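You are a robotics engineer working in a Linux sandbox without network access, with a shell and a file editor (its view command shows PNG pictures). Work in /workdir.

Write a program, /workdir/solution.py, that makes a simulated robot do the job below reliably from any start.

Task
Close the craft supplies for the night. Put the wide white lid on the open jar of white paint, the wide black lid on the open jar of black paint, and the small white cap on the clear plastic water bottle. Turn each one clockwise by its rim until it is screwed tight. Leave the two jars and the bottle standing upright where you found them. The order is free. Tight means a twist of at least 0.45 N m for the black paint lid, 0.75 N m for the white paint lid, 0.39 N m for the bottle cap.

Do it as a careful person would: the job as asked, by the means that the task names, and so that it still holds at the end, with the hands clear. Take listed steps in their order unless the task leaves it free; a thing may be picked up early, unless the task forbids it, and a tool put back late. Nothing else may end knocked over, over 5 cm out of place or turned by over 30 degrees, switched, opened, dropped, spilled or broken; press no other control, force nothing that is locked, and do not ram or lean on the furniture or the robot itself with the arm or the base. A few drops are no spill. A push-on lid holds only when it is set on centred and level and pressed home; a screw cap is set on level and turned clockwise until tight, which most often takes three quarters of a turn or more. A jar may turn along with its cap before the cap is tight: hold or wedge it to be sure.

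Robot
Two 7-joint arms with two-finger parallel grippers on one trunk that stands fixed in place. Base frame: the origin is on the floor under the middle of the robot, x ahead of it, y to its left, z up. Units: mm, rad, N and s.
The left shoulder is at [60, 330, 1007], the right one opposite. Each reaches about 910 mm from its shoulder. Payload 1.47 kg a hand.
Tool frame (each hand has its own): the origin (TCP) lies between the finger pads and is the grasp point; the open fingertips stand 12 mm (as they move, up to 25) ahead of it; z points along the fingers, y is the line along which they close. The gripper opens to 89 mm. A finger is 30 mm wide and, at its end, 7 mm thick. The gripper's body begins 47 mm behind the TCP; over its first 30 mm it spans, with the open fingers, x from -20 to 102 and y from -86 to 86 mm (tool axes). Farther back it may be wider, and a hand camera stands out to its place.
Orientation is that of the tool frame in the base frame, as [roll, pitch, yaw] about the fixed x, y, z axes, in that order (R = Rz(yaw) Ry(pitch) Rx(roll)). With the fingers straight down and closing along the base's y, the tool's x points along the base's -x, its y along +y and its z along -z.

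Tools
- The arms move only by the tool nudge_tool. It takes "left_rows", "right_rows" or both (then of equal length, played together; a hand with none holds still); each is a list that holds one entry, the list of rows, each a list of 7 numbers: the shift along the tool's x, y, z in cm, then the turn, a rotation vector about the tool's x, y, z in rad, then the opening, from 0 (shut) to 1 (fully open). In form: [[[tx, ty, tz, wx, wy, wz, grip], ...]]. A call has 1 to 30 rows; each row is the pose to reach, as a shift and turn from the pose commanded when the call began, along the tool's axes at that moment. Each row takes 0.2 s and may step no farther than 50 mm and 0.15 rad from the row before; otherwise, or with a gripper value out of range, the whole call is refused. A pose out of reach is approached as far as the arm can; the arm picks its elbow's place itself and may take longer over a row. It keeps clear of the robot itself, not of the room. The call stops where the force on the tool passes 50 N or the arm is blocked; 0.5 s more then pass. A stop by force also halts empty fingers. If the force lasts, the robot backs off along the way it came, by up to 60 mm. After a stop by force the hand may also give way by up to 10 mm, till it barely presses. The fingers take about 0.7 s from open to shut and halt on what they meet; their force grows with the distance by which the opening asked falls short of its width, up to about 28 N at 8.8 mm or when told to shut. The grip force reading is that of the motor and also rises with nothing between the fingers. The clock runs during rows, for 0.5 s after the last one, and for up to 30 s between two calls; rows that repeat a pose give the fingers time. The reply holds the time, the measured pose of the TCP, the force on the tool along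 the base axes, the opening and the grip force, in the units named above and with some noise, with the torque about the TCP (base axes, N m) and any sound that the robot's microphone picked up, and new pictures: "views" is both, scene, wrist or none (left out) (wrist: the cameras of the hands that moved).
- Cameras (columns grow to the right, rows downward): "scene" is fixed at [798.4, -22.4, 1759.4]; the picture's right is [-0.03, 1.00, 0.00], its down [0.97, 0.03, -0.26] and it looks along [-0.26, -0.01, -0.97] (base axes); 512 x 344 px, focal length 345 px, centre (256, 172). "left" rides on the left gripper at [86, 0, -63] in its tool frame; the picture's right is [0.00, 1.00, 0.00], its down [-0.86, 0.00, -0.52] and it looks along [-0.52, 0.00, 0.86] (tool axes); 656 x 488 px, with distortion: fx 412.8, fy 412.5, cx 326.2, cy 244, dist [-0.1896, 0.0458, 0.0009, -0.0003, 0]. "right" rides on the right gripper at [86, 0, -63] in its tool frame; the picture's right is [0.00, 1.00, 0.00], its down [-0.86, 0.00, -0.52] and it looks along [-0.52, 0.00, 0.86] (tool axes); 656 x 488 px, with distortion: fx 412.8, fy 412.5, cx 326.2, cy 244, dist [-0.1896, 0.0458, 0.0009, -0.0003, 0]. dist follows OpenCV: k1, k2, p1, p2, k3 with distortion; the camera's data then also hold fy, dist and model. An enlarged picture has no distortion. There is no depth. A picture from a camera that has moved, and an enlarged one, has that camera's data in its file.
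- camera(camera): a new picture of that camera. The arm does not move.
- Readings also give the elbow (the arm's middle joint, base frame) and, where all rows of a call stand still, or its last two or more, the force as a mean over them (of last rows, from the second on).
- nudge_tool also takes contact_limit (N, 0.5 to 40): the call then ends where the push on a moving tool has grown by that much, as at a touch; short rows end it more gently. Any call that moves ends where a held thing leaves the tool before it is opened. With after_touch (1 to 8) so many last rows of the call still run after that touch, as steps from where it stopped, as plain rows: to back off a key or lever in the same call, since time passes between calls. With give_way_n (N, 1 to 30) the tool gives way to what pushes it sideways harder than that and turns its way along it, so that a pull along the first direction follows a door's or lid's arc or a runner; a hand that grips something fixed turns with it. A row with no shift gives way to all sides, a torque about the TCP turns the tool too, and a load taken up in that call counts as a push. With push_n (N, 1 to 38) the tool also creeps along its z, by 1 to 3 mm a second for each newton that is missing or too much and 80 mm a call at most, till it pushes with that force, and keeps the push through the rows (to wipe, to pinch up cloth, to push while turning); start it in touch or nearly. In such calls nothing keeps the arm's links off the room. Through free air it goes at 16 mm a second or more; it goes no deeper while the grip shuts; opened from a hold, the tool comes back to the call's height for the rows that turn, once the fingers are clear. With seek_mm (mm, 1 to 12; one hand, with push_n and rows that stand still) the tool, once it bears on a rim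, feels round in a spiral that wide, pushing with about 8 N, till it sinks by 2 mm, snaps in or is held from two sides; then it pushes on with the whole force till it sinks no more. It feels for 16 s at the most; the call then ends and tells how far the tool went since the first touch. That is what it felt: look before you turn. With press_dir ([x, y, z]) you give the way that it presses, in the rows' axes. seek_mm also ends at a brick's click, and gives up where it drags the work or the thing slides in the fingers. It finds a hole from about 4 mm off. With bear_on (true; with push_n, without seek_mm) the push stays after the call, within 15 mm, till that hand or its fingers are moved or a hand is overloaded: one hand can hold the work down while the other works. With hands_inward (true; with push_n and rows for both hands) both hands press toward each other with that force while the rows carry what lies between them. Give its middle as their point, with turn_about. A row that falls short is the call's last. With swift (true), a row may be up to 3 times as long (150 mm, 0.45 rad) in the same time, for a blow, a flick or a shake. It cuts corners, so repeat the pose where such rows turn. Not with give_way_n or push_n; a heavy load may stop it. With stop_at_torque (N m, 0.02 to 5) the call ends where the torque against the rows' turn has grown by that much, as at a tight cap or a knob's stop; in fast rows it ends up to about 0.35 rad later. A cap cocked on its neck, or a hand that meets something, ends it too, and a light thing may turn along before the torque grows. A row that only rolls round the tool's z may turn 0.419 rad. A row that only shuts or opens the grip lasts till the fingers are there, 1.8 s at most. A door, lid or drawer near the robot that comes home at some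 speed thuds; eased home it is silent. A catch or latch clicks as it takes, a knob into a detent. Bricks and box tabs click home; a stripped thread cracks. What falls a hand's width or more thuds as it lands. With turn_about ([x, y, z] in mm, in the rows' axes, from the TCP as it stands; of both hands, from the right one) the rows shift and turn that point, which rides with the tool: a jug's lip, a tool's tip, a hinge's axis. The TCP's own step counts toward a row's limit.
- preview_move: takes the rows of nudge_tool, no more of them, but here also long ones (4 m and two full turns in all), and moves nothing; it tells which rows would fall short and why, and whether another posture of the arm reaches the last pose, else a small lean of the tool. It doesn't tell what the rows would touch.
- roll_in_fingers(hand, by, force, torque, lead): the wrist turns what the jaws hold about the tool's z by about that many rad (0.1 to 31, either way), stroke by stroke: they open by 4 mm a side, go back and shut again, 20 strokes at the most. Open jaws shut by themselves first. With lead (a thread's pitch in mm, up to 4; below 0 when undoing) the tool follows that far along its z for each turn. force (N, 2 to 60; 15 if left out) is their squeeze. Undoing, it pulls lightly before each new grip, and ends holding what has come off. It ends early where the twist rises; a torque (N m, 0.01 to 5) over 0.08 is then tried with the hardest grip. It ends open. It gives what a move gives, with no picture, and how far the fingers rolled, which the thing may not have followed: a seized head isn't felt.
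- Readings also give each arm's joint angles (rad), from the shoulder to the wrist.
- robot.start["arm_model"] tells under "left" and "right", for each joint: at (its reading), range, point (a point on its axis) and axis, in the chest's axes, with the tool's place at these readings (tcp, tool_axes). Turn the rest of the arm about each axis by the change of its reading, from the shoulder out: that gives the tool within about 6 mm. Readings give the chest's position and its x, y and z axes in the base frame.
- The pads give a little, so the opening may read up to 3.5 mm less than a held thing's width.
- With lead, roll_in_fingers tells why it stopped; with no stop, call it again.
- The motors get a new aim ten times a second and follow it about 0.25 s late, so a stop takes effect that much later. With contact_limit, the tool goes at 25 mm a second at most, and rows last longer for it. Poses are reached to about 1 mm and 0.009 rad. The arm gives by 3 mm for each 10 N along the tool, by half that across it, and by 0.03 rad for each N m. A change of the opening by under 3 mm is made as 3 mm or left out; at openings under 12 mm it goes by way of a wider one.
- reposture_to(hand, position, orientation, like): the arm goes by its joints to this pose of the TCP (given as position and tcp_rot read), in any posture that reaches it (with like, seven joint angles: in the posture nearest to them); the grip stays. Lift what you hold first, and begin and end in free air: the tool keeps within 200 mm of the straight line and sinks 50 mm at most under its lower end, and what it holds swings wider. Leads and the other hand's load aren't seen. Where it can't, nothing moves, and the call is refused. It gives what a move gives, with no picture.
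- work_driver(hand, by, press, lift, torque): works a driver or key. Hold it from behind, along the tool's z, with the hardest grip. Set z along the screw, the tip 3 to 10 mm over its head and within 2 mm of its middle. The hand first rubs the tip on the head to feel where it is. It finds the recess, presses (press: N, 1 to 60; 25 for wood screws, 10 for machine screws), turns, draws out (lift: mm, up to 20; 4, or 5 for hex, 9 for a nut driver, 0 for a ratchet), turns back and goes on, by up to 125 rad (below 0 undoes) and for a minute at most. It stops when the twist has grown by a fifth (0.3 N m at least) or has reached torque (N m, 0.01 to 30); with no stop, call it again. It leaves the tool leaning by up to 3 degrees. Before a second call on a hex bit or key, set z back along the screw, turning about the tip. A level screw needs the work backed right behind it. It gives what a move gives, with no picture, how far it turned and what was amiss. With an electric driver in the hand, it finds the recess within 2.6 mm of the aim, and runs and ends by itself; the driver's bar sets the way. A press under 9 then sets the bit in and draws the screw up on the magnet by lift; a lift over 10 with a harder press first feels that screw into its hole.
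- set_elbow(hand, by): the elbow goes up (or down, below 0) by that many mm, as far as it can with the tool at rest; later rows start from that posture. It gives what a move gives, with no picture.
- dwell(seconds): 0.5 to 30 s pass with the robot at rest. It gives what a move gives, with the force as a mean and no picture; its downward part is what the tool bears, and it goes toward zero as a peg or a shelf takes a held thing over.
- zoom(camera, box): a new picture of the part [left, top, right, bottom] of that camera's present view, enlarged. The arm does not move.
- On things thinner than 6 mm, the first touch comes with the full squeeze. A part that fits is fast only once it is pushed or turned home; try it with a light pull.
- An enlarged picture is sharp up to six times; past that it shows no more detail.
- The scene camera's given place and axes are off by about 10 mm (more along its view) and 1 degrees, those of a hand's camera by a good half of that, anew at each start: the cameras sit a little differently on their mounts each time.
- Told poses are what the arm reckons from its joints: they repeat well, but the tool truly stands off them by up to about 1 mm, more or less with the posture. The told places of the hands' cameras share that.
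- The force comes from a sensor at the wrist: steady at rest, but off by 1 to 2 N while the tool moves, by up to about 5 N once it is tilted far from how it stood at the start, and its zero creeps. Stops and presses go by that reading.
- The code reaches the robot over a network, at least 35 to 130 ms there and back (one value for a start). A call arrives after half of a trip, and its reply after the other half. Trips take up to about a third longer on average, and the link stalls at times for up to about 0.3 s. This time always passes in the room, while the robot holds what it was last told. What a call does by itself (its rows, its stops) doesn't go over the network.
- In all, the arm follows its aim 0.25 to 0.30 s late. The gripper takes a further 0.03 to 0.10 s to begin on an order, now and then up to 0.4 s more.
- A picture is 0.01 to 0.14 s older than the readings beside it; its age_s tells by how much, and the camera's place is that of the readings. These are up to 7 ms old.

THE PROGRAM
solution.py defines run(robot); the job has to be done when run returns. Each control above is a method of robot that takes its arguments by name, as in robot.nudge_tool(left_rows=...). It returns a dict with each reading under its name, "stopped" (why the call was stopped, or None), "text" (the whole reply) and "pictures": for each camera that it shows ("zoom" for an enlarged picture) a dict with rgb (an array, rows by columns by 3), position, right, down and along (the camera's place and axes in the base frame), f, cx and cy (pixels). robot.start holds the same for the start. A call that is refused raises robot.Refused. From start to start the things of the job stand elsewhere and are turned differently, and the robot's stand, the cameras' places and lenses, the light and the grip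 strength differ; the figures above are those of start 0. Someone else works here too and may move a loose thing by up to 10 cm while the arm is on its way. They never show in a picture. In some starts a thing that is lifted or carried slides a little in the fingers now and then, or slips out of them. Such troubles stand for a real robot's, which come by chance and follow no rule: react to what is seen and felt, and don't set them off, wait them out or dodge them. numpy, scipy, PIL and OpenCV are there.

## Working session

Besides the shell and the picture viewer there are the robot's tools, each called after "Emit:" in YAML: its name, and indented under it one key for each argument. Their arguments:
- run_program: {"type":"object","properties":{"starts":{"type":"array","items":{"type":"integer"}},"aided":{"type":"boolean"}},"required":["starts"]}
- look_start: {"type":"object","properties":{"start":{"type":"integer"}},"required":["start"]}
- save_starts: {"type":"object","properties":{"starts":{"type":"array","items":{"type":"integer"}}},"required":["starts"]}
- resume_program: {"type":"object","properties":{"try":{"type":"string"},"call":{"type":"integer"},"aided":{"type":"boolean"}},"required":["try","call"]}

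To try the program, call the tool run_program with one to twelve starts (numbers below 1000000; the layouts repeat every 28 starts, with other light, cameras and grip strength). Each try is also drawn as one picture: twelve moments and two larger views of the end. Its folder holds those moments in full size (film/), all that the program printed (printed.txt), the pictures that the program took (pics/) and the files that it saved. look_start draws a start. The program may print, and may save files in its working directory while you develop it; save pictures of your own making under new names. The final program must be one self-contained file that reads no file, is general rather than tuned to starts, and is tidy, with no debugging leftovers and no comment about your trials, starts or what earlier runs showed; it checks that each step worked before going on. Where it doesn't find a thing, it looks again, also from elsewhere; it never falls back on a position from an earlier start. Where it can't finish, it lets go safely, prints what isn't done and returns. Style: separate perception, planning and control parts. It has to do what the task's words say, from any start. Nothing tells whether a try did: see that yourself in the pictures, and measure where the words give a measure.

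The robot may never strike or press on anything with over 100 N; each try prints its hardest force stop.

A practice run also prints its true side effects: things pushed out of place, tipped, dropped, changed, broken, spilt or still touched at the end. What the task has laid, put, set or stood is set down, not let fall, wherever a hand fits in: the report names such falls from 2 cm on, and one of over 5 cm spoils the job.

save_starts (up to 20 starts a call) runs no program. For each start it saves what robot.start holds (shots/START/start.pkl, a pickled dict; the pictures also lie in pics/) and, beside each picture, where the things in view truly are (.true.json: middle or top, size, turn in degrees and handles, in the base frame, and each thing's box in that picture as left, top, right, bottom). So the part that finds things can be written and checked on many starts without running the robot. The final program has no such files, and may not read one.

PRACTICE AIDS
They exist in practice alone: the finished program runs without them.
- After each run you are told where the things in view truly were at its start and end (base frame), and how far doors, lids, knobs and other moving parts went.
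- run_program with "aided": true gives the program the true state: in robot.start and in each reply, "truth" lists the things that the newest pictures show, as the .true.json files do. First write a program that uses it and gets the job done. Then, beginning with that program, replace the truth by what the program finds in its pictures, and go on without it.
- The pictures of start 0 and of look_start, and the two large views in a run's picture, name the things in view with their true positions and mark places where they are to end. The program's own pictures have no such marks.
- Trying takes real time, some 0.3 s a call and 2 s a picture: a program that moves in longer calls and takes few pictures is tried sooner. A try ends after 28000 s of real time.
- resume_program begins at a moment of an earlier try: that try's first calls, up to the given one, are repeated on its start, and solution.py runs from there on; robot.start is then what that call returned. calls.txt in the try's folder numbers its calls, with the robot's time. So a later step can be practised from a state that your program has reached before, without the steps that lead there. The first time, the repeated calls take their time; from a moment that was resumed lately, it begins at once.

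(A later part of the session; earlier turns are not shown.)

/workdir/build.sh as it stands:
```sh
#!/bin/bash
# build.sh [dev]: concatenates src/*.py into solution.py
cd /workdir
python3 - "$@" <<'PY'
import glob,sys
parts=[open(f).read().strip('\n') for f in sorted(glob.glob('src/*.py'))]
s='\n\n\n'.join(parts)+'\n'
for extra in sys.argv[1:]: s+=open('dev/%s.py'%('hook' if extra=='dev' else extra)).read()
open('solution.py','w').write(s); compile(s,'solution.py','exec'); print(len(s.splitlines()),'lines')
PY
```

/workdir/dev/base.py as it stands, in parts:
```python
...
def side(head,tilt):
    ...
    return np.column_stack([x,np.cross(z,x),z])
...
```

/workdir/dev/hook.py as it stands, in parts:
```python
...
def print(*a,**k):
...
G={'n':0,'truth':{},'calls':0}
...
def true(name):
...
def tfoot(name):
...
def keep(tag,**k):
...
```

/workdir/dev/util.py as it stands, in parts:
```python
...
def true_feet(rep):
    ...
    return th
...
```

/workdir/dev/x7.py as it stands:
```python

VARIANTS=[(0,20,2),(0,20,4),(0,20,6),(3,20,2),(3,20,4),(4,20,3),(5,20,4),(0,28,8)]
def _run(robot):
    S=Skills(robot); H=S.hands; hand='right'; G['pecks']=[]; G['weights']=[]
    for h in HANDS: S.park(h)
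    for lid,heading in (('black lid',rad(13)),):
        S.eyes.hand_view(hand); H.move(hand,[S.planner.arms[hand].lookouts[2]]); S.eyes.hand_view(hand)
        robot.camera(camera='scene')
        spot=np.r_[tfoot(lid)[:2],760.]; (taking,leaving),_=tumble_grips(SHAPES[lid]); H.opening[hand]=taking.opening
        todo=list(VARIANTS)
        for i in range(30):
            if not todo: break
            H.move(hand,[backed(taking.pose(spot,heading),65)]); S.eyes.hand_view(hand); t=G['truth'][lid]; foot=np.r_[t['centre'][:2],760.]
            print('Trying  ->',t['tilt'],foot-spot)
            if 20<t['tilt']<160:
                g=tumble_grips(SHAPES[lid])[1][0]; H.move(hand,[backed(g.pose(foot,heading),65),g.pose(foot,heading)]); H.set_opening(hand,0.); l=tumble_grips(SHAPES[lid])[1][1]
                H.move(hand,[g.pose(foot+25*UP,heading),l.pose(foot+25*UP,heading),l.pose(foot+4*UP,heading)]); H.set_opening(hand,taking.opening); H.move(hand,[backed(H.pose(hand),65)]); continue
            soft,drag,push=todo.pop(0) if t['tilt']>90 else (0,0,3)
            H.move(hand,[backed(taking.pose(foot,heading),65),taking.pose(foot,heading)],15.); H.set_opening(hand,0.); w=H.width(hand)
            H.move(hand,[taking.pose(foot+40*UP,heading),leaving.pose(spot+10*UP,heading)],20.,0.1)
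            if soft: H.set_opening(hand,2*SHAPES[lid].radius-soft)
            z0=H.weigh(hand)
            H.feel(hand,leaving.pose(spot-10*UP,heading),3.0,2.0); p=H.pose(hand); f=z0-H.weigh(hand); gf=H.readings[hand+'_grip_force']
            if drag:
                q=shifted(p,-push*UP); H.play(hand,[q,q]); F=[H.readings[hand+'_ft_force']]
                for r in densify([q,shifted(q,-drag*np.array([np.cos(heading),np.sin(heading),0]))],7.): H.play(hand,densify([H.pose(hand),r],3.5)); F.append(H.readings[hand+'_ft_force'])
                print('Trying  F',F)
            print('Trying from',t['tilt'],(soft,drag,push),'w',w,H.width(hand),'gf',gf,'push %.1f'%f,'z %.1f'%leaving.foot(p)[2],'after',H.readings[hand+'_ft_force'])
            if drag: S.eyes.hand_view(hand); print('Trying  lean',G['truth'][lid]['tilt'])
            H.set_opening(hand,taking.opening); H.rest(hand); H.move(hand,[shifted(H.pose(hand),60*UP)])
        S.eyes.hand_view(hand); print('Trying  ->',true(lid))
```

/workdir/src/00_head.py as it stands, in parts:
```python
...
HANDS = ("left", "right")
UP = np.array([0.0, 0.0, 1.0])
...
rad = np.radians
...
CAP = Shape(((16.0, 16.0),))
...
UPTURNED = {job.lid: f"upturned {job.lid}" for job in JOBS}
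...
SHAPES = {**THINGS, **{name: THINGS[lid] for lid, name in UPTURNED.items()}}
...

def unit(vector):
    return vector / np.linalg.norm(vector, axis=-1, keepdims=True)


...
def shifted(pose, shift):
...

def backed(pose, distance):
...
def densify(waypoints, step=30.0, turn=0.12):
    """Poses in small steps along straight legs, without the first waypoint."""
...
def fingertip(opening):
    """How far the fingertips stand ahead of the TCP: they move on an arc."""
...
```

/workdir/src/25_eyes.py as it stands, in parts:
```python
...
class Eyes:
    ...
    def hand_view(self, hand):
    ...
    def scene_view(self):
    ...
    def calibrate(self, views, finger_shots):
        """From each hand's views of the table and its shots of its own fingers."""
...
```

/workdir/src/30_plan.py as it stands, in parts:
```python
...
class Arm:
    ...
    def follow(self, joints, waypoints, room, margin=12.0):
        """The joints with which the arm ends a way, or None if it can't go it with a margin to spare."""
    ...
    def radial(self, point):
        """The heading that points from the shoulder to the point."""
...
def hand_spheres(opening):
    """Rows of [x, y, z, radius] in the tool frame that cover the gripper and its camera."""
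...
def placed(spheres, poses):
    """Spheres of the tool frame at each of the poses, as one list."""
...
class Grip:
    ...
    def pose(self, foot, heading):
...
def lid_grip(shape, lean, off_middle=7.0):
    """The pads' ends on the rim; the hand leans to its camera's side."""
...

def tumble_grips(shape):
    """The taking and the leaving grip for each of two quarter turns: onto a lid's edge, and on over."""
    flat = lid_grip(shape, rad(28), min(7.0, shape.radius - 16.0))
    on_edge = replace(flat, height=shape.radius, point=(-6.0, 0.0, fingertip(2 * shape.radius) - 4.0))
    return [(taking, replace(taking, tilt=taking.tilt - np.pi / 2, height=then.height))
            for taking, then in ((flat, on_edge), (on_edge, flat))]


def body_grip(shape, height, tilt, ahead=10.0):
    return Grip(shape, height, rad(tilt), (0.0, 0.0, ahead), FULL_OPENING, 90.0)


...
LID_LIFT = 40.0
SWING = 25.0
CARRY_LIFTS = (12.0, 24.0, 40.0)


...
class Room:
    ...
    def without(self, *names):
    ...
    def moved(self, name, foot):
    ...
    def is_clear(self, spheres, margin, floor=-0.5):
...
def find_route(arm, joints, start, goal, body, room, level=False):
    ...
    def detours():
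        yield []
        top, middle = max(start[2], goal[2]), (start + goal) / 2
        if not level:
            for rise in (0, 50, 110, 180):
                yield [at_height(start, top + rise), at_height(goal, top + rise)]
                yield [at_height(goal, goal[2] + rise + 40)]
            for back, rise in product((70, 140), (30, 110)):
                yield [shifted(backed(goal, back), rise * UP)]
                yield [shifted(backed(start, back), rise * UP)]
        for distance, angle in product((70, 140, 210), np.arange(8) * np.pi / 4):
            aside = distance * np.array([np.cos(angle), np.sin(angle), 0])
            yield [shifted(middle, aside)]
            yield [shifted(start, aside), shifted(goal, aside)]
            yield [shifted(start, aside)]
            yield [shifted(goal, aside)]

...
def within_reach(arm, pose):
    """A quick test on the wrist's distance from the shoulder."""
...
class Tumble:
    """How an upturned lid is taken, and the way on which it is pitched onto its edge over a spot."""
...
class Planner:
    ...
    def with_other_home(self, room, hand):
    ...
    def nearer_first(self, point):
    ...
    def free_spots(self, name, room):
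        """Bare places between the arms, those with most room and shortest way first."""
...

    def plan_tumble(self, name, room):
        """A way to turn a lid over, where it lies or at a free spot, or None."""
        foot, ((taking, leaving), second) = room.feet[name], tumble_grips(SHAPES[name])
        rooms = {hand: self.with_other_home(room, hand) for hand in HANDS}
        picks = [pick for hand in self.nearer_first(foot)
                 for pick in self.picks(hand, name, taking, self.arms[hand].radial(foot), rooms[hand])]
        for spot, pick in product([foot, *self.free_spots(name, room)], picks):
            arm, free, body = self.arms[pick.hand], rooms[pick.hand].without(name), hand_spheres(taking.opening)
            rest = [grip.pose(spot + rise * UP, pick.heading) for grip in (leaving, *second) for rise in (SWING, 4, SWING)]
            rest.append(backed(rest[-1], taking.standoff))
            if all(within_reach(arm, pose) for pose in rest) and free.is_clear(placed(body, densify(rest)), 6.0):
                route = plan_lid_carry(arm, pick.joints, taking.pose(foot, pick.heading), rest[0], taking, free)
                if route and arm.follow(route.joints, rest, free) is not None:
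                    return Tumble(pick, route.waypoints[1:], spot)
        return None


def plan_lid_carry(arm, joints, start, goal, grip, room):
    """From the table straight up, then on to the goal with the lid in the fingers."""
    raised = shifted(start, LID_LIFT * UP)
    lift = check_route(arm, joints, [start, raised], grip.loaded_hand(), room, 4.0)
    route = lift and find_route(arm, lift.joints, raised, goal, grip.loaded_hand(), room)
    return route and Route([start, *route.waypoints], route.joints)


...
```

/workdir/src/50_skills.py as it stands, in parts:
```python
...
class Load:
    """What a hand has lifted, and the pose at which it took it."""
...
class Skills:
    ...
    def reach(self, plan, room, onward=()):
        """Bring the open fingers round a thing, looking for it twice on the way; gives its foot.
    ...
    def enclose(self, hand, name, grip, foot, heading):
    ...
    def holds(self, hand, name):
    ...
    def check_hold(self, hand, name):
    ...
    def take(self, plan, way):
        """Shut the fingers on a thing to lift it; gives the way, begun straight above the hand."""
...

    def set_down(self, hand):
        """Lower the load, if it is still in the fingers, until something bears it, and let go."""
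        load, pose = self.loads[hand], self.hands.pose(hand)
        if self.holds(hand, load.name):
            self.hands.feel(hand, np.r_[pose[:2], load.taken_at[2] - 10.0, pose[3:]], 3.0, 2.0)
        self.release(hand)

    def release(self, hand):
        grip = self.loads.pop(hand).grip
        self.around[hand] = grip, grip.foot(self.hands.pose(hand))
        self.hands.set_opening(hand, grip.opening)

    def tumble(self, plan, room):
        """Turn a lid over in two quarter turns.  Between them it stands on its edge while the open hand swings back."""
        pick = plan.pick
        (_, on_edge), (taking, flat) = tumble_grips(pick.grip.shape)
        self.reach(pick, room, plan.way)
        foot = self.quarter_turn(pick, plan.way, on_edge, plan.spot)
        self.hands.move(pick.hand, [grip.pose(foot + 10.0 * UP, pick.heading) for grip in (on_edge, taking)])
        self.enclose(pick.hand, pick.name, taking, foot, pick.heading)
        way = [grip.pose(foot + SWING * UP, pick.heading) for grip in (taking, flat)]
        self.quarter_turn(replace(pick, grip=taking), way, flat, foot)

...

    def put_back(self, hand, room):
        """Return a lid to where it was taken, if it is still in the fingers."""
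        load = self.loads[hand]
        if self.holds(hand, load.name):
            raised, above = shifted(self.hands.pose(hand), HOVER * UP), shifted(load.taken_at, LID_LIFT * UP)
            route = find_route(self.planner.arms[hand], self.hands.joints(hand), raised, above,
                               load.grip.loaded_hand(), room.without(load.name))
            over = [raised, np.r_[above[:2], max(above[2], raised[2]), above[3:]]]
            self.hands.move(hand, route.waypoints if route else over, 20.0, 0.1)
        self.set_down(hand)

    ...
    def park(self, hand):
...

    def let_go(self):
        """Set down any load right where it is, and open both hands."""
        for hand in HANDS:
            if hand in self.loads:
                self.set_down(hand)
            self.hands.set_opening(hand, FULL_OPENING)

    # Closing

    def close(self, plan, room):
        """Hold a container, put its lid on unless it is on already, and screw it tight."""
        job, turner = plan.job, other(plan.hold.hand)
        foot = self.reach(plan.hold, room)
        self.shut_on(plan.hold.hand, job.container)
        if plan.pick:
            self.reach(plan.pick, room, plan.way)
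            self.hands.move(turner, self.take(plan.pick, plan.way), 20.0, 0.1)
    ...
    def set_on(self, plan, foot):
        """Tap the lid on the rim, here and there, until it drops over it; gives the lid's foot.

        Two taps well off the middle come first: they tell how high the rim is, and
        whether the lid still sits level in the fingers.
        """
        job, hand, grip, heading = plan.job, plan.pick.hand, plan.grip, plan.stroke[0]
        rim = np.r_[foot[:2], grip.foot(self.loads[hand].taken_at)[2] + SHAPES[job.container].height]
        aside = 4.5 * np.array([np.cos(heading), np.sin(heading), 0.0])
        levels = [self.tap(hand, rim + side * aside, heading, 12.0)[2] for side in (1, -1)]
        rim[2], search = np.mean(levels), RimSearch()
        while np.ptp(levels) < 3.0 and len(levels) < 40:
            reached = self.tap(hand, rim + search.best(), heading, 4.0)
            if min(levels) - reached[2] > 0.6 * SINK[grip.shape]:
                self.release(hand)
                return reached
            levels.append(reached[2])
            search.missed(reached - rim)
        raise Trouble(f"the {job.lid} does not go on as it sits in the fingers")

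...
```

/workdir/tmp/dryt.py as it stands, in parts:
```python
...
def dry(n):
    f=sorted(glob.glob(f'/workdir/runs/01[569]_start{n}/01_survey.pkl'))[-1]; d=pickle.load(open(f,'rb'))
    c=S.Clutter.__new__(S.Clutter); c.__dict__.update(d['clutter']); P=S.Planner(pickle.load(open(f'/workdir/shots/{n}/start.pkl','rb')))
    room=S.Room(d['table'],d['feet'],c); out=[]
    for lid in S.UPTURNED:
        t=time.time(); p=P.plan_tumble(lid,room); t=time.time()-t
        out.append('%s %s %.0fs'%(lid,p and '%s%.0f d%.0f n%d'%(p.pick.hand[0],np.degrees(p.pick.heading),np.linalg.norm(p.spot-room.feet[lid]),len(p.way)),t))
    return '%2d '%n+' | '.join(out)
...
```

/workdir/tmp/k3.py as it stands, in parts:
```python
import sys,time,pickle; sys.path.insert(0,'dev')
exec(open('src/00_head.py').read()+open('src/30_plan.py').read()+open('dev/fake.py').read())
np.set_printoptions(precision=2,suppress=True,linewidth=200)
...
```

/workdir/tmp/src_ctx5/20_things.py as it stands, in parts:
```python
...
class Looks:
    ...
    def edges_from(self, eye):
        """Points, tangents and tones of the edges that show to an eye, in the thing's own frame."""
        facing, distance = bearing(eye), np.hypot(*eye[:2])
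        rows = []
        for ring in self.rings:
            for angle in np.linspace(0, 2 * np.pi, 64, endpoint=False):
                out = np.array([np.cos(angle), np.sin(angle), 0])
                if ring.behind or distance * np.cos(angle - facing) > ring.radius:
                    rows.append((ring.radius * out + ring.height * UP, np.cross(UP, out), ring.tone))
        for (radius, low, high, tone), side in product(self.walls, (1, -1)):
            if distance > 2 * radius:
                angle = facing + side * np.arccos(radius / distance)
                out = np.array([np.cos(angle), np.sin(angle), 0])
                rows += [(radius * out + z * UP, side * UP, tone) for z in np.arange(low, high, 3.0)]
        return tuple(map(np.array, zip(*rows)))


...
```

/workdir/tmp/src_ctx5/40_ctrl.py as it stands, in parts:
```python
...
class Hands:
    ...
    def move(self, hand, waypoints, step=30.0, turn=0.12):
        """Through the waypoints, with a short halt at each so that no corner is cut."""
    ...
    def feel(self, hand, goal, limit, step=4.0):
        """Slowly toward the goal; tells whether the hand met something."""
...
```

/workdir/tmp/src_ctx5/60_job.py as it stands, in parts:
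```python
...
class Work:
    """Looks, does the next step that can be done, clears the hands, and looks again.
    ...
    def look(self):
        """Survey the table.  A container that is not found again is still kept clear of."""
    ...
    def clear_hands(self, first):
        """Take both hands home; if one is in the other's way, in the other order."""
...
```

Emit:
run_program:
  starts: [0]
  aided: true

```text
start 0: the program ran to its end; ended at 155 s after 89 calls; force stops 0; side effects: none; picture: runs/034_start0/film.png
truly, at the start (base frame, mm): white paint jar middle [611.0, 20.0, 793.0], turned -133.0 degrees; black paint jar middle [736.0, -43.0, 793.0], turned -178.0 degrees; water bottle middle [855.0, -10.0, 854.0], turned -144.0 degrees; white paint lid middle [530.0, 120.0, 766.0], turned -90.0 degrees; black paint lid middle [530.0, -220.0, 766.0], turned -90.0 degrees
truly, at the end (base frame, mm): white paint jar middle [611.0, 20.0, 793.0], turned -133.0 degrees; black paint jar middle [736.0, -43.0, 793.0], turned -178.0 degrees; water bottle middle [855.0, -10.0, 854.0], turned -144.0 degrees; black paint lid middle [509.0, -223.0, 766.0], turned -135.0 degrees; bottle cap middle [670.0, -180.0, 768.0], turned -90.0 degrees; high digit cube middle [745.0, -245.0, 774.0], turned -73.0 degrees; month bar middle [819.0, -168.0, 765.0], turned 87.0 degrees; white paint lid middle [530.0, 120.0, 766.0], turned -90.0 degrees; wood offcut middle [719.0, 41.0, 764.0], turned -105.0 degrees; loaded glue stick middle [834.0, -362.0, 776.0], slid to 0.0 (shut 0.0, open 126.0); low digit cube middle [872.0, -169.0, 782.0], turned -104.0 degrees; month bar middle [888.0, -191.0, 782.0], turned -107.0 degrees; glue gun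 middle [813.0, -489.0, 776.0], turned -67.0 degrees; block calendar middle [919.0, -201.0, 782.0], turned -104.0 degrees; glue gun trigger middle [815.0, -478.0, 776.0], turned to -0.0 degrees (shut 0.0, open 17.0); wood offcut middle [745.0, 93.0, 764.0], turned -50.0 degrees
truly, parts that move: loaded glue stick slides from 0 (shut) to 126 (open) mm: 0 at the start, 0 to 0 on the way, 0 at the end; glue gun trigger turns from 0 (shut) to 17 (open) degrees: -0 at the start, -0 to -0 on the way, -0 at the end
Trying  -> 0 [0. 0. 0.]
Trying from 0 (0, 0, 3) w 60.0 60.0 gf 27.8 push 0.4 z 759.8 after [0.4, -0.3, 0.4]
Trying  -> 180 [-29. -11.   0.]
Trying  F [[-1.0, -0.8, 3.7], [2.5, 0.9, 6.4], [4.9, 0.7, 8.5], [2.7, -0.3, 11.7]]
Trying from 180 (0, 20, 2) w 60.8 60.8 gf 28.3 push 0.4 z 760.0 after [2.7, -0.3, 11.7]
Trying  lean 71
Trying  -> 0 [-38. -11.   0.]
Trying from 0 (0, 0, 3) w 60.8 60.8 gf 28.1 push 0.9 z 759.5 after [0.4, -0.4, 0.4]
Trying  -> 180 [-40. -18.   0.]
Trying  F [[-2.1, -0.9, 9.0], [4.8, 0.2, 13.1], [-1.2, -0.5, 15.9], [-1.2, -1.4, 12.4]]
Trying from 180 (0, 20, 4) w 60.8 60.8 gf 28.0 push 0.6 z 758.6 after [-1.2, -1.4, 12.4]
Trying  lean 48
Trying  -> 0 [-31. -13.   0.]
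Trying from 0 (0, 0, 3) w 60.0 60.0 gf 27.8 push 0.9 z 760.6 after [0.2, -0.2, 0.6]
Trying  -> 180 [-36. -16.   0.]
Trying  F [[-3.2, -1.4, 11.5], [4.7, 1.6, 18.2], [-6.3, -0.3, 22.7], [-7.9, 1.8, 18.3]]
Trying from 180 (0, 20, 6) w 60.4 60.4 gf 27.9 push 0.7 z 760.2 after [-7.9, 1.8, 18.3]
Trying  lean 46
CRASH Traceback (most recent call last):
  File "solution.py", line 1814, in run
    try: _run(Spy(robot))
         ~~~~^^^^^^^^^^^^
  File "solution.py", line 1847, in _run
    H.set_opening(hand,taking.opening); H.rest(hand); H.move(hand,[shifted(H.pose(hand),60*UP)])
                                                      ~~~~~~^^^^^^^^^^^^^^^^^^^^^^^^^^^^^^^^^^^^
  File "solution.py", line 1779, in _move
    try: return _mv0(s,hand,wps,*a)
                ~~~~^^^^^^^^^^^^^^^
  File "solution.py", line 1241, in move
    raise Trouble(f"the {hand} hand fell short of its aim")
<run_path>.Trouble: the right hand fell short of its aim
```

```bash
cd /workdir && grep MOVEFAIL runs/034_start0/log.txt | cut -c1-900; python3 - <<'E'
s=open('dev/x7.py').read()
s=s.replace("VARIANTS=[(0,20,2),(0,20,4),(0,20,6),(3,20,2),(3,20,4),(4,20,3),(5,20,4),(0,28,8)]","VARIANTS=[(0,20,4),(0,20,3),(0,16,4),(0,24,4),(3,20,3),(0,20,5),(0,20,2)]")
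s=s.replace("(('black lid',rad(13)),)","(('cap',rad(-61)),)")
s=s.replace("H.move(hand,[backed(taking.pose(spot,heading),65)]); S.eyes","H.move(hand,[backed(taking.pose(spot,heading),65)+[0,0,100*(i==0),0,0],backed(taking.pose(spot,heading),65)]); S.eyes")
open('dev/x8.py','w').write(s)
E
./build.sh dev x8
```

```text
MOVEFAIL from [ 489.   -228.5   785.6     0.23    0.5 ] to [ 489.   -228.5   845.6     0.23    0.5 ] ended [ 493.   -230.1   836.2     0.23    0.53] [-0.12  0.49  0.36  2.86  0.07 -1.22 -0.18] ["right joints allow a turn about the tool's z of: [5.061, -5.061]"]
1848 lines
```

Emit:
run_program:
  starts: [0]
  aided: true

```text
start 0: the program ran to its end; ended at 78 s after 43 calls; force stops 0; side effects: none; picture: runs/035_start0/film.png
truly, at the start (base frame, mm): white paint jar middle [611.0, 20.0, 793.0], turned -133.0 degrees; black paint jar middle [736.0, -43.0, 793.0], turned -178.0 degrees; water bottle middle [855.0, -10.0, 854.0], turned -144.0 degrees; white paint lid middle [530.0, 120.0, 766.0], turned -90.0 degrees; black paint lid middle [530.0, -220.0, 766.0], turned -90.0 degrees
truly, at the end (base frame, mm): white paint jar middle [611.0, 20.0, 793.0], turned -133.0 degrees; black paint jar middle [736.0, -43.0, 793.0], turned -178.0 degrees; water bottle middle [855.0, -10.0, 854.0], turned -144.0 degrees; bottle cap middle [662.0, -163.0, 776.0], turned -152.0 degrees; black paint lid middle [530.0, -220.0, 766.0], turned -90.0 degrees; high digit cube middle [745.0, -245.0, 774.0], turned -73.0 degrees; month bar middle [819.0, -168.0, 765.0], turned 87.0 degrees; wood offcut middle [719.0, 41.0, 764.0], turned -105.0 degrees; low digit cube middle [872.0, -169.0, 782.0], turned -104.0 degrees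; month bar middle [888.0, -191.0, 782.0], turned -107.0 degrees; wood offcut middle [745.0, 93.0, 764.0], turned -50.0 degrees; block calendar middle [919.0, -201.0, 782.0], turned -104.0 degrees; white paint lid middle [530.0, 120.0, 766.0], turned -90.0 degrees; loaded glue stick middle [834.0, -362.0, 776.0], slid to 0.0 (shut 0.0, open 126.0); house sign middle [953.0, -196.0, 764.0], turned -102.0 degrees; glue gun middle [813.0, -489.0, 776.0], turned -67.0 degrees
truly, parts that move: loaded glue stick slides from 0 (shut) to 126 (open) mm: 0 at the start, 0 to 0 on the way, 0 at the end; glue gun trigger turns from 0 (shut) to 17 (open) degrees: -0 at the start, -0 to -0 on the way, -0 at the end
Trying  -> 0 [0. 0. 0.]
Trying from 0 (0, 0, 3) w 31.2 31.2 gf 28.1 push 0.4 z 760.2 after [-0.5, -0.5, 0.4]
Trying  -> 90 [ 0. -1.  0.]
Trying  -> 180 [-1.  0.  0.]
Trying  F [[-3.1, -1.7, 6.7], [1.5, -6.3, 10.3], [4.2, -9.7, 15.2], [4.9, -11.7, 18.6]]
Trying from 180 (0, 20, 4) w 31.2 31.2 gf 28.2 push 0.4 z 759.6 after [4.9, -11.7, 18.6]
Trying  lean 86
CRASH Traceback (most recent call last):
  File "solution.py", line 1814, in run
    try: _run(Spy(robot))
         ~~~~^^^^^^^^^^^^
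  File "solution.py", line 1847, in _run
    H.set_opening(hand,taking.opening); H.rest(hand); H.move(hand,[shifted(H.pose(hand),60*UP)])
                                                      ~~~~~~^^^^^^^^^^^^^^^^^^^^^^^^^^^^^^^^^^^^
  File "solution.py", line 1779, in _move
    try: return _mv0(s,hand,wps,*a)
                ~~~~^^^^^^^^^^^^^^^
  File "solution.py", line 1241, in move
    raise Trouble(f"the {hand} hand fell short of its aim")
<run_path>.Trouble: the right hand fell short of its aim
```

```bash
cd /workdir && python3 - <<'E'
import re
def sub(f,a,b):
    s=open(f).read(); assert s.count(a)==1,(f,a,s.count(a)); open(f,'w').write(s.replace(a,b))
def between(f,a,b,new):
    s=open(f).read(); i=s.index(a); j=s.index(b,i); open(f,'w').write(s[:i]+new+s[j:])
between('src/30_plan.py','def tumble_grips(shape):','def body_grip(','''def tumble_grips(shape):
    """The grips that turn a lid over: lying, then pitched onto its edge.  A cap is taken anew and pitched again."""
    def pitched(grip, height):
        return replace(grip, tilt=grip.tilt - np.pi / 2, height=height)

    lying = lid_grip(shape, rad(28), min(7.0, shape.radius - 16.0))
    anew = replace(lying, height=shape.radius, point=(-6.0, 0.0, fingertip(2 * shape.radius) - 4.0))
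    return [lying, pitched(lying, shape.radius), *([anew, pitched(anew, lying.height)] if shape == CAP else [])]


''')
between('src/30_plan.py','    def plan_tumble(self','def plan_lid_carry(','''    def plan_tumble(self, name, room):
        """A way to turn a lid over at a free spot, or None."""
        foot, (lying, *grips) = room.feet[name], tumble_grips(SHAPES[name])
        rooms = {hand: self.with_other_home(room, hand) for hand in HANDS}
        picks = [pick for hand in self.nearer_first(foot)
                 for pick in self.picks(hand, name, lying, self.arms[hand].radial(foot), rooms[hand])]
        for spot, turn, pick in product(self.free_spots(name, room)[:12], rad([0, 45, -45, 90, -90]), picks):
            arm, free = self.arms[pick.hand], rooms[pick.hand].without(name)
            rest = [grip.pose(spot + rise * UP, pick.heading + turn) for grip in grips for rise in (SWING, 4.0, SWING)]
            rest.append(backed(rest[-1], lying.standoff + TIP_DRAG))
            if (all(within_reach(arm, pose) for pose in rest)
                    and free.is_clear(placed(hand_spheres(lying.opening), densify(rest)), 12.0)):
                route = plan_lid_carry(arm, pick.joints, lying.pose(foot, pick.heading), rest[0], lying, free)
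                if route and arm.follow(route.joints, rest, free) is not None:
                    return Tumble(pick, route.waypoints[1:], spot)
        return None


''')
sub('src/30_plan.py','SWING = 25.0\n','SWING = 25.0\nTIP_DRAG = 20.0\n')
sub('src/00_head.py','''def unit(vector):''','''def toward(heading):
    return np.array([np.cos(heading), np.sin(heading), 0.0])


def unit(vector):''')
sub('src/30_plan.py',"aside = distance * np.array([np.cos(angle), np.sin(angle), 0])","aside = distance * toward(angle)")
sub('src/50_skills.py',"aside = 4.5 * np.array([np.cos(heading), np.sin(heading), 0.0])","aside = 4.5 * toward(heading)")
s=open('src/20_things.py').read(); assert s.count("out = np.array([np.cos(angle), np.sin(angle), 0])")==2
open('src/20_things.py','w').write(s.replace("out = np.array([np.cos(angle), np.sin(angle), 0])","out = toward(angle)"))
between('src/50_skills.py','    def tumble(self','    def put_back(','')
between('src/50_skills.py','    def set_down(self','    def release(','''    def lower(self, hand):
        """Lower the load, if it is still in the fingers, until something bears it."""
        load, pose = self.loads[hand], self.hands.pose(hand)
        if self.holds(hand, load.name):
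            self.hands.feel(hand, np.r_[pose[:2], load.taken_at[2] - 10.0, pose[3:]], 3.0, 2.0)

    def set_down(self, hand):
        self.lower(hand)
        self.release(hand)

''')
sub('src/50_skills.py','''    # Closing
''','''    # Turning a lid over

    def tumble(self, plan, room):
        """Stand an upturned lid on its edge, and bring it down on its hollow side."""
        hand, heading = plan.pick.hand, plan.way[-1][3]
        _, on_edge, *second = tumble_grips(plan.pick.grip.shape)
        self.reach(plan.pick, room, plan.way)
        self.pitch(plan.pick, plan.way, on_edge, plan.spot)
        if second:
            self.release(hand)
            foot = self.around[hand][1]
            self.hands.move(hand, [grip.pose(foot + 10.0 * UP, heading) for grip in (on_edge, second[0])])
            self.enclose(hand, plan.pick.name, second[0], foot, heading)
            way = [grip.pose(foot + SWING * UP, heading) for grip in second]
            self.pitch(replace(plan.pick, grip=second[0]), way, second[1], foot)
        else:
            self.tip_over(hand)
        self.release(hand)

    def pitch(self, pick, way, leaving, spot):
        """Take the lid between the fingers along a way, and lower it on a spot with the leaving grip."""
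        self.hands.move(pick.hand, self.take(pick, way), 20.0, 0.1)
        self.loads[pick.hand] = Load(pick.name, leaving, leaving.pose(spot, way[-1][3]))
        self.lower(pick.hand)
        self.check_hold(pick.hand, pick.name)

    def tip_over(self, hand):
        """Draw a wide lid back with its edge pressed on the table, so that it tips in the fingers."""
        pressed = shifted(self.hands.pose(hand), -4.0 * UP)
        self.hands.move(hand, [pressed, shifted(pressed, -TIP_DRAG * toward(pressed[3]))], 3.5)

    # Closing
''')
E
./build.sh; sed -i 's/p=P.plan_tumble(lid,room); t=/p=next(filter(None,(P.plan_tumble(lid,room) for c.tallest in (50,32,16))),None); t=/; s/np.degrees(p.pick.heading),np.linalg.norm(p.spot-room.feet\[lid\]),len(p.way))/np.degrees(p.pick.heading),np.linalg.norm(p.spot-room.feet[lid]),len(p.way))+" h%.0f T%d"%(np.degrees(p.way[-1][3]),c.tallest)/' tmp/dryt.py; OMP_NUM_THREADS=1 timeout 550 python3 tmp/dryt.py
```

```text
1719 lines
 0 black lid r13 d101 n4 h13 T50 0s | white lid l-24 d42 n2 h-24 T50 0s | cap r-61 d79 n2 h-16 T50 0s
 1 black lid r32 d41 n2 h77 T50 0s | white lid l-17 d43 n2 h-17 T50 0s | cap r-103 d225 n4 h-58 T50 0s
 2 black lid r24 d42 n2 h24 T50 0s | white lid l-13 d79 n2 h-13 T50 0s | cap r127 d64 n2 h82 T50 0s
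 3 black lid r-18 d59 n2 h-18 T50 0s | white lid l15 d64 n2 h15 T50 5s | cap r-51 d199 n4 h-6 T50 0s
 4 black lid r-8 d40 n4 h-8 T50 0s | white lid l-12 d60 n2 h-12 T50 0s | cap r-99 d298 n4 h-9 T50 1s
 5 black lid r49 d31 n3 h49 T50 0s | white lid l-19 d71 n2 h-19 T50 0s | cap l83 d254 n3 h38 T32 1s
 6 black lid r-15 d64 n2 h-15 T50 0s | white lid l-27 d44 n2 h-27 T50 0s | cap r-75 d269 n3 h-75 T50 1s
 7 black lid r99 d41 n2 h99 T50 0s | white lid l-133 d66 n4 h-88 T50 0s | cap r112 d64 n2 h112 T50 0s
 8 black lid r64 d178 n2 h64 T50 0s | white lid l-19 d50 n2 h-19 T50 0s | cap r-57 d104 n2 h-57 T50 0s
 9 black lid r19 d51 n2 h19 T50 0s | white lid l-4 d58 n3 h-4 T50 0s | cap r-57 d192 n2 h-57 T50 0s
10 black lid r4 d220 n3 h4 T50 2s | white lid l-123 d80 n2 h-123 T50 0s | cap r33 d117 n2 h78 T50 0s
11 black lid r27 d45 n2 h72 T50 0s | white lid r-37 d64 n2 h8 T50 0s | cap r99 d80 n2 h99 T50 0s
12 black lid r-39 d197 n4 h-39 T50 0s | white lid l-21 d78 n2 h-21 T50 0s | cap r-40 d90 n2 h-40 T50 0s
13 black lid r27 d122 n4 h27 T50 0s | white lid l15 d152 n2 h15 T50 3s | cap r84 d90 n2 h84 T50 0s
14 black lid r51 d54 n3 h51 T50 1s | white lid l9 d62 n2 h9 T50 0s | cap r-100 d41 n2 h-10 T50 1s
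15 black lid r60 d63 n2 h60 T50 4s | white lid l-102 d45 n2 h-102 T50 0s | cap r-60 d43 n2 h-60 T50 0s
16 black lid r-47 d225 n4 h-47 T50 0s | white lid l-24 d81 n2 h-24 T50 0s | cap r-61 d200 n4 h-16 T50 0s
17 black lid r103 d67 n2 h103 T50 0s | white lid l-9 d42 n4 h-9 T50 0s | cap r-61 d210 n4 h-16 T50 0s
18 black lid r-28 d214 n4 h-28 T50 0s | white lid l13 d63 n2 h13 T50 0s | cap r-103 d249 n4 h-13 T50 0s
19 black lid r-0 d142 n3 h-0 T50 0s | white lid l-27 d45 n2 h-27 T50 0s | cap r-45 d213 n4 h-45 T50 0s
20 black lid r34 d130 n2 h124 T50 0s | white lid r137 d170 n4 h92 T50 0s | cap r-72 d72 n2 h-27 T50 0s
21 black lid r-27 d40 n2 h-27 T50 0s | white lid l-64 d71 n2 h-64 T50 2s | cap r59 d82 n2 h59 T50 0s
22 black lid r24 d41 n2 h24 T50 0s | white lid l17 d67 n2 h17 T50 0s | cap l-139 d188 n4 h-94 T50 0s
23 black lid r19 d128 n3 h19 T50 0s | white lid l-19 d52 n2 h-19 T50 0s | cap r-102 d157 n4 h-57 T50 0s
24 black lid r2 d42 n2 h47 T50 0s | white lid l-17 d42 n2 h-17 T50 0s | cap r-73 d278 n4 h17 T50 0s
25 black lid r57 d45 n2 h57 T50 0s | white lid l-75 d63 n2 h-75 T50 4s | cap r-51 d39 n2 h-51 T50 0s
26 black lid r26 d45 n2 h26 T50 0s | white lid l15 d63 n2 h15 T50 4s | cap r-51 d41 n2 h-51 T50 0s
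27 black lid r19 d50 n2 h19 T50 0s | white lid l41 d32 n2 h41 T50 0s | cap r93 d70 n2 h93 T50 0s
```

```bash
cd /workdir && cat > dev/x6.py <<'E'


def _run(robot):
    w=Work(robot); S=w.skills
    for hand in HANDS: S.park(hand)
    S.calibrate(); w.look(); true_feet={}
    for lid in UPTURNED:
      for attempt in range(2):
        plan=next(filter(None,(w.planner.plan_tumble(lid,w.room) for w.room.clutter.tallest in (50,32,16))),None); G['room']=w.room; G['carried']=(lid,)
        if not plan: print('Trying no plan',lid); break
        hand=plan.pick.hand; ok=False
        try:
            S.tumble(plan,w.room); ok=True
            grip,f=S.around.pop(hand); S.hands.move(hand,[backed(grip.pose(f,plan.way[-1][3]),65)],10.)
            S.eyes.hand_view(hand); foot=np.r_[tfoot(lid)[:2],w.room.table]; print('Trying',lid,true(lid),foot-plan.spot)
            w.room=w.room.moved(lid,foot); true_feet[lid]=foot
        except w.mishaps as m: print('Trying failed',m); w.planner.failed.append(plan.pick)
        w.clear_hands(hand)
        if ok: break
    S.eyes.scene_view()
    pickle.dump(dict(table=w.room.table,feet=w.room.feet,up=true_feet,scene=G['scene'],errors=S.eyes.errors),open('99_upscene.pkl','wb'))
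    for lid,foot in true_feet.items():
        plan=w.planner.plan_tumble(lid,w.room)
        if plan:
            p=plan.pick; S.hands.opening[p.hand]=p.grip.opening; S.hands.move(p.hand,p.way); S.around[p.hand]=p.grip,foot
            for d in (65,30):
                S.hands.move(p.hand,[backed(p.grip.pose(foot,p.heading),d)]); S.eyes.hand_view(p.hand); keep('up',name=lid,guess=foot,hand=p.hand)
            w.clear_hands(p.hand)
E
./build.sh dev x6
```

```text
1867 lines
```

Emit:
run_program:
  starts: [66,67,68,69,70,71,72,73,74,75]
  aided: true

```text
start 66: the program ran to its end; ended at 219 s after 121 calls; force stops 0; side effects: none; picture: runs/036_start66/film.png
truly, at the start (base frame, mm): white paint jar middle [366.0, 203.0, 793.0], turned -77.0 degrees; black paint jar middle [451.0, -105.0, 793.0], turned -96.0 degrees; water bottle middle [729.0, 14.0, 854.0], turned 174.0 degrees; black paint lid middle [380.0, -220.0, 766.0], turned -90.0 degrees; bottle cap middle [520.0, -180.0, 768.0], turned -90.0 degrees; white paint lid middle [380.0, 120.0, 766.0], turned -90.0 degrees; high digit cube middle [595.0, -245.0, 774.0], turned -73.0 degrees
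truly, at the end (base frame, mm): white paint jar middle [366.0, 203.0, 793.0], turned -77.0 degrees; black paint jar middle [451.0, -105.0, 793.0], turned -96.0 degrees; water bottle middle [729.0, 14.0, 854.0], turned 174.0 degrees; rough plaque middle [580.0, 430.0, 766.0], turned -95.0 degrees; high digit cube middle [595.0, -245.0, 774.0], turned -73.0 degrees; blank plaque middle [585.0, 230.0, 766.0], turned -86.0 degrees
truly, parts that move: loaded glue stick slides from 0 (shut) to 126 (open) mm: 0 at the start, 0 to 0 on the way, 0 at the end; glue gun trigger turns from 0 (shut) to 17 (open) degrees: -0 at the start, -0 to -0 on the way, -0 at the end
Trying black lid TRUE [364.0, 0.0] yaw -86.0 tilt 90 z [758.0, 823.0] [-16.   0.   0.]
Trying white lid TRUE [409.0, 58.0] yaw -88.0 tilt 180 z [760.0, 773.0] [-51. -22.   0.]
Trying cap TRUE [578.0, -118.0] yaw 137.0 tilt 180 z [760.0, 776.0] [-2.  2.  0.]

start 67: the program ran to its end; ended at 217 s after 118 calls; force stops 0; side effects: none; picture: runs/036_start67/film.png
truly, at the start (base frame, mm): white paint jar middle [492.0, 306.0, 793.0], turned 172.0 degrees; black paint jar middle [395.0, -63.0, 793.0], turned -5.0 degrees; water bottle middle [436.0, 18.0, 854.0], turned -180.0 degrees; black paint lid middle [480.0, -120.0, 766.0], turned -90.0 degrees; white paint lid middle [480.0, 220.0, 766.0], turned -90.0 degrees; bottle cap middle [620.0, -80.0, 768.0], turned -90.0 degrees
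truly, at the end (base frame, mm): white paint jar middle [492.0, 306.0, 793.0], turned 172.0 degrees; black paint jar middle [395.0, -63.0, 793.0], turned -5.0 degrees; water bottle middle [436.0, 18.0, 854.0], turned -180.0 degrees; black paint lid middle [473.0, -207.0, 766.0], turned -10.0 degrees; white paint lid middle [488.0, 166.0, 766.0], turned -140.0 degrees
truly, parts that move: loaded glue stick slides from 0 (shut) to 126 (open) mm: 0 at the start, 0 to 0 on the way, 0 at the end; glue gun trigger turns from 0 (shut) to 17 (open) degrees: -0 at the start, -0 to -0 on the way, -0 at the end
Trying black lid TRUE [473.0, -207.0] yaw -10.0 tilt 180 z [760.0, 773.0] [-27. -47.   0.]
Trying white lid TRUE [488.0, 166.0] yaw -140.0 tilt 180 z [760.0, 773.0] [-52.   6.   0.]
Trying cap TRUE [620.0, -80.0] yaw -90.0 tilt 0 z [760.0, 776.0] [  0. -80.   0.]

start 68: the program ran to its end; ended at 221 s after 124 calls; force stops 0; side effects: none; picture: runs/036_start68/film.png
truly, at the start (base frame, mm): white paint jar middle [392.0, 53.0, 793.0], turned -57.0 degrees; black paint jar middle [464.0, -73.0, 793.0], turned -104.0 degrees; water bottle middle [820.0, 96.0, 854.0], turned 89.0 degrees; white paint lid middle [480.0, 170.0, 766.0], turned -90.0 degrees; black paint lid middle [480.0, -170.0, 766.0], turned -90.0 degrees
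truly, at the end (base frame, mm): white paint jar middle [392.0, 53.0, 793.0], turned -57.0 degrees; black paint jar middle [464.0, -73.0, 793.0], turned -104.0 degrees; water bottle middle [820.0, 96.0, 854.0], turned 89.0 degrees; white paint lid middle [491.0, 189.0, 766.0], turned -156.0 degrees
truly, parts that move: loaded glue stick slides from 0 (shut) to 126 (open) mm: 0 at the start, 0 to 0 on the way, 0 at the end; glue gun trigger turns from 0 (shut) to 17 (open) degrees: -0 at the start, -0 to -0 on the way, -0 at the end
Trying black lid TRUE [542.0, 30.0] yaw -161.0 tilt 180 z [760.0, 773.0] [-38.  30.   0.]
Trying white lid TRUE [491.0, 189.0] yaw -156.0 tilt 180 z [760.0, 773.0] [-49.  29.   0.]
Trying cap TRUE [621.0, -85.0] yaw 79.0 tilt 180 z [760.0, 776.0] [ 1. -5.  0.]

start 69: the program ran to its end; ended at 221 s after 130 calls; force stops 0; side effects: none; picture: runs/036_start69/film.png
truly, at the start (base frame, mm): white paint jar middle [721.0, 30.0, 793.0], turned 22.0 degrees; black paint jar middle [387.0, 137.0, 793.0], turned -66.0 degrees; water bottle middle [810.0, 155.0, 854.0], turned -60.0 degrees; black paint lid middle [480.0, -120.0, 766.0], turned -90.0 degrees; bottle cap middle [620.0, -80.0, 768.0], turned -90.0 degrees; white paint lid middle [480.0, 220.0, 766.0], turned -90.0 degrees
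truly, at the end (base frame, mm): white paint jar middle [721.0, 30.0, 793.0], turned 22.0 degrees; black paint jar middle [387.0, 137.0, 793.0], turned -66.0 degrees; water bottle middle [810.0, 155.0, 854.0], turned -60.0 degrees
truly, parts that move: loaded glue stick slides from 0 (shut) to 126 (open) mm: 0 at the start, 0 to 0 on the way, 0 at the end; glue gun trigger turns from 0 (shut) to 17 (open) degrees: -0 at the start, -0 to -0 on the way, -0 at the end
Trying failed the right hand was stopped: stopped in row 8 (right hand): the held thing left the tool; the commanded pose is now the measured one
Trying black lid TRUE [463.0, -42.0] yaw 6.0 tilt 180 z [760.0, 773.0] [-37. -42.   0.]
Trying failed the left hand was stopped: stopped in row 5 (left hand): the held thing left the tool; the commanded pose is now the measured one
Trying again, because the left hand fell short of its aim.
Trying failed the white lid is not where it was seen
Trying cap TRUE [616.0, -37.0] yaw 158.0 tilt 180 z [760.0, 776.0] [-4.  3.  0.]

start 70: the program ran to its end; ended at 199 s after 117 calls; force stops 0; side effects: none; picture: runs/036_start70/film.png
truly, at the start (base frame, mm): white paint jar middle [393.0, 235.0, 793.0], turned -154.0 degrees; black paint jar middle [457.0, 7.0, 793.0], turned -60.0 degrees; water bottle middle [576.0, 34.0, 854.0], turned 120.0 degrees; black paint lid middle [480.0, -170.0, 766.0], turned -90.0 degrees; white paint lid middle [480.0, 170.0, 766.0], turned -90.0 degrees; bottle cap middle [620.0, -130.0, 768.0], turned -90.0 degrees
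truly, at the end (base frame, mm): white paint jar middle [387.0, 236.0, 793.0], turned -157.0 degrees; black paint jar middle [457.0, 7.0, 793.0], turned -60.0 degrees; water bottle middle [576.0, 34.0, 854.0], turned 120.0 degrees; black paint lid middle [464.0, -158.0, 766.0], turned 8.0 degrees; white paint lid middle [484.0, 158.0, 766.0], turned -82.0 degrees
truly, parts that move: loaded glue stick slides from 0 (shut) to 126 (open) mm: 0 at the start, 0 to 0 on the way, 0 at the end; glue gun trigger turns from 0 (shut) to 17 (open) degrees: -0 at the start, -0 to -0 on the way, -0 at the end
Trying black lid TRUE [464.0, -158.0] yaw 8.0 tilt 180 z [760.0, 773.0] [-36. -38.   0.]
Trying white lid TRUE [484.0, 158.0] yaw -82.0 tilt 180 z [760.0, 773.0] [-56.  -2.   0.]
Trying cap TRUE [620.0, -130.0] yaw -90.0 tilt 0 z [760.0, 776.0] [ 40. -10.   0.]

start 71: the program ran to its end; ended at 210 s after 116 calls; force stops 0; side effects: none; picture: runs/036_start71/film.png
truly, at the start (base frame, mm): white paint jar middle [411.0, -63.0, 793.0], turned 27.0 degrees; black paint jar middle [414.0, 40.0, 793.0], turned 78.0 degrees; water bottle middle [647.0, -21.0, 854.0], turned 84.0 degrees; white paint lid middle [480.0, 120.0, 766.0], turned -90.0 degrees; black paint lid middle [480.0, -220.0, 766.0], turned -90.0 degrees; bottle cap middle [620.0, -180.0, 768.0], turned -90.0 degrees
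truly, at the end (base frame, mm): white paint jar middle [411.0, -63.0, 793.0], turned 27.0 degrees; black paint jar middle [414.0, 40.0, 793.0], turned 78.0 degrees; water bottle middle [647.0, -21.0, 854.0], turned 84.0 degrees; black paint lid middle [476.0, -205.0, 766.0], turned 30.0 degrees; white paint lid middle [503.0, 175.0, 790.0], turned -12.0 degrees
truly, parts that move: loaded glue stick slides from 0 (shut) to 126 (open) mm: 0 at the start, 0 to 0 on the way, 0 at the end; glue gun trigger turns from 0 (shut) to 17 (open) degrees: -0 at the start, -0 to -0 on the way, -0 at the end
Trying black lid TRUE [476.0, -205.0] yaw 30.0 tilt 180 z [760.0, 773.0] [-24. -45.   0.]
Trying white lid TRUE [503.0, 175.0] yaw -12.0 tilt 90 z [755.0, 826.0] [ 3. 15.  0.]
Trying cap TRUE [579.0, -158.0] yaw 152.0 tilt 180 z [760.0, 776.0] [-1.  2.  0.]

start 72: the program ran to its end; ended at 204 s after 118 calls; force stops 0; side effects: none; picture: runs/036_start72/film.png
truly, at the start (base frame, mm): white paint jar middle [628.0, 208.0, 793.0], turned -92.0 degrees; black paint jar middle [584.0, -132.0, 793.0], turned 163.0 degrees; water bottle middle [828.0, -7.0, 854.0], turned -173.0 degrees; white paint lid middle [530.0, 120.0, 766.0], turned -90.0 degrees
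truly, at the end (base frame, mm): white paint jar middle [628.0, 208.0, 793.0], turned -92.0 degrees; black paint jar middle [584.0, -132.0, 793.0], turned 163.0 degrees; water bottle middle [828.0, -7.0, 854.0], turned -173.0 degrees; white paint lid middle [472.0, 201.0, 766.0], turned 154.0 degrees
truly, parts that move: loaded glue stick slides from 0 (shut) to 126 (open) mm: 0 at the start, 0 to 0 on the way, 0 at the end; glue gun trigger turns from 0 (shut) to 17 (open) degrees: -0 at the start, -0 to -0 on the way, -0 at the end
Trying black lid TRUE [545.0, 36.0] yaw 177.0 tilt 180 z [760.0, 773.0] [-35.  36.   0.]
Trying white lid TRUE [472.0, 201.0] yaw 154.0 tilt 180 z [760.0, 773.0] [-28.  41.   0.]
Trying cap TRUE [670.0, -180.0] yaw -90.0 tilt 0 z [760.0, 776.0] [ 210. -140.    0.]

start 73: the program ran to its end; ended at 33 s after 24 calls; force stops 0; side effects: none; picture: runs/036_start73/film.png
truly, at the start (base frame, mm): white paint jar middle [605.0, 35.0, 793.0], turned -81.0 degrees; black paint jar middle [474.0, -31.0, 793.0], turned -122.0 degrees; water bottle middle [576.0, -65.0, 854.0], turned -162.0 degrees; white paint lid middle [530.0, 120.0, 766.0], turned -90.0 degrees; black paint lid middle [530.0, -220.0, 766.0], turned -90.0 degrees
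truly, at the end (base frame, mm): white paint jar middle [605.0, 35.0, 793.0], turned -81.0 degrees; black paint jar middle [474.0, -31.0, 793.0], turned -122.0 degrees; water bottle middle [576.0, -65.0, 854.0], turned -162.0 degrees; black paint lid middle [530.0, -220.0, 766.0], turned -90.0 degrees
truly, parts that move: loaded glue stick slides from 0 (shut) to 126 (open) mm: 0 at the start, 0 to 0 on the way, 0 at the end
te(views, finger_shots)
    ~~~~~~~~~~~~~~~~~~~^^^^^^^^^^^^^^^^^^^^^
  File "solution.py", line 1757, in g
    r=f(self,*a,**k); G['dt']=time.time()-t
  File "solution.py", line 624, in calibrate
    calibrations = {hand: calibrate_on_fingers(finger_shots[hand]) for hand in HANDS}
                          ~~~~~~~~~~~~~~~~~~~~^^^^^^^^^^^^^^^^^^^^
  File "solution.py", line 337, in calibrate_on_fingers
    fit = least_squares(lambda x: np.r_[misses(x) / max(0.5, reach / 10), x], guess, loss="soft_l1")
    return func(*args, **kwargs)
    result = trf(vector_fun.fun, vector_fun.jac, x0, f0, J0, lb, ub, ftol, xtol,
                 gtol, max_nfev, x_scale, loss_function, tr_solver,
                 tr_options.copy(), verbose, callback=callback_wrapped)
    return trf_no_bounds(
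        fun, jac, x0, f0, J0, ftol, xtol, gtol, max_nfev, x_scale,
        loss_function, tr_solver, tr_options, verbose, callback=callback)
    U, s, V = svd(J_h, full_matrices=False)
              ~~~^^^^^^^^^^^^^^^^^^^^^^^^^^
    return f(*arrays, *other_args, **kwargs)
    a1 = _asarray_validated(a, check_finite=check_finite)
    a = toarray(a)
    raise ValueError(
        "array must not contain infs or NaNs")
ValueError: array must not contain infs or NaNs

start 74: the program ran to its end; ended at 150 s after 87 calls; force stops 0; side effects: none; picture: runs/036_start74/film.png
truly, at the start (base frame, mm): white paint jar middle [476.0, 193.0, 793.0], turned -141.0 degrees; black paint jar middle [508.0, -269.0, 793.0], turned 97.0 degrees; water bottle middle [602.0, -81.0, 854.0], turned -180.0 degrees; white paint lid middle [580.0, 170.0, 766.0], turned -90.0 degrees
truly, at the end (base frame, mm): white paint jar middle [474.0, 195.0, 793.0], turned -144.0 degrees; black paint jar middle [508.0, -269.0, 793.0], turned 97.0 degrees; water bottle middle [602.0, -81.0, 854.0], turned -180.0 degrees
truly, parts that move: loaded glue stick slides from 0 (shut) to 126 (open) mm: 0 at the start, 0 to 0 on the way, 0 at the end; glue gun trigger turns from 0 (shut) to 17 (open) degrees: -0 at the start, -0 to -0 on the way, -0 at the end
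Trying black lid TRUE [497.0, 65.0] yaw -149.0 tilt 180 z [760.0, 773.0] [-43.  25.   0.]
Trying white lid TRUE [609.0, 212.0] yaw 116.0 tilt 180 z [760.0, 773.0] [-11.  52.   0.]
Trying no plan cap

start 75: the program ran to its end; ended at 211 s after 120 calls; force stops 0; side effects: none; picture: runs/036_start75/film.png
truly, at the start (base frame, mm): white paint jar middle [570.0, 248.0, 793.0], turned 67.0 degrees; black paint jar middle [389.0, -215.0, 793.0], turned -154.0 degrees; water bottle middle [610.0, -83.0, 854.0], turned -171.0 degrees; black paint lid middle [480.0, -220.0, 766.0], turned -90.0 degrees
truly, at the end (base frame, mm): white paint jar middle [570.0, 248.0, 793.0], turned 67.0 degrees; black paint jar middle [389.0, -215.0, 793.0], turned -154.0 degrees; water bottle middle [610.0, -83.0, 854.0], turned -171.0 degrees; bottle cap middle [499.0, -157.0, 768.0], turned 97.0 degrees; white paint lid middle [451.0, 103.0, 766.0], turned -143.0 degrees
truly, parts that move: loaded glue stick slides from 0 (shut) to 126 (open) mm: 0 at the start, 0 to 0 on the way, 0 at the end; glue gun trigger turns from 0 (shut) to 17 (open) degrees: -0 at the start, -0 to -0 on the way, -0 at the end
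Trying black lid TRUE [407.0, -79.0] yaw -90.0 tilt 180 z [760.0, 773.0] [-53.   1.   0.]
Trying white lid TRUE [451.0, 103.0] yaw -143.0 tilt 180 z [760.0, 773.0] [-49.  23.   0.]
Trying cap TRUE [499.0, -157.0] yaw 97.0 tilt 180 z [760.0, 776.0] [-1.  3.  0.]
```

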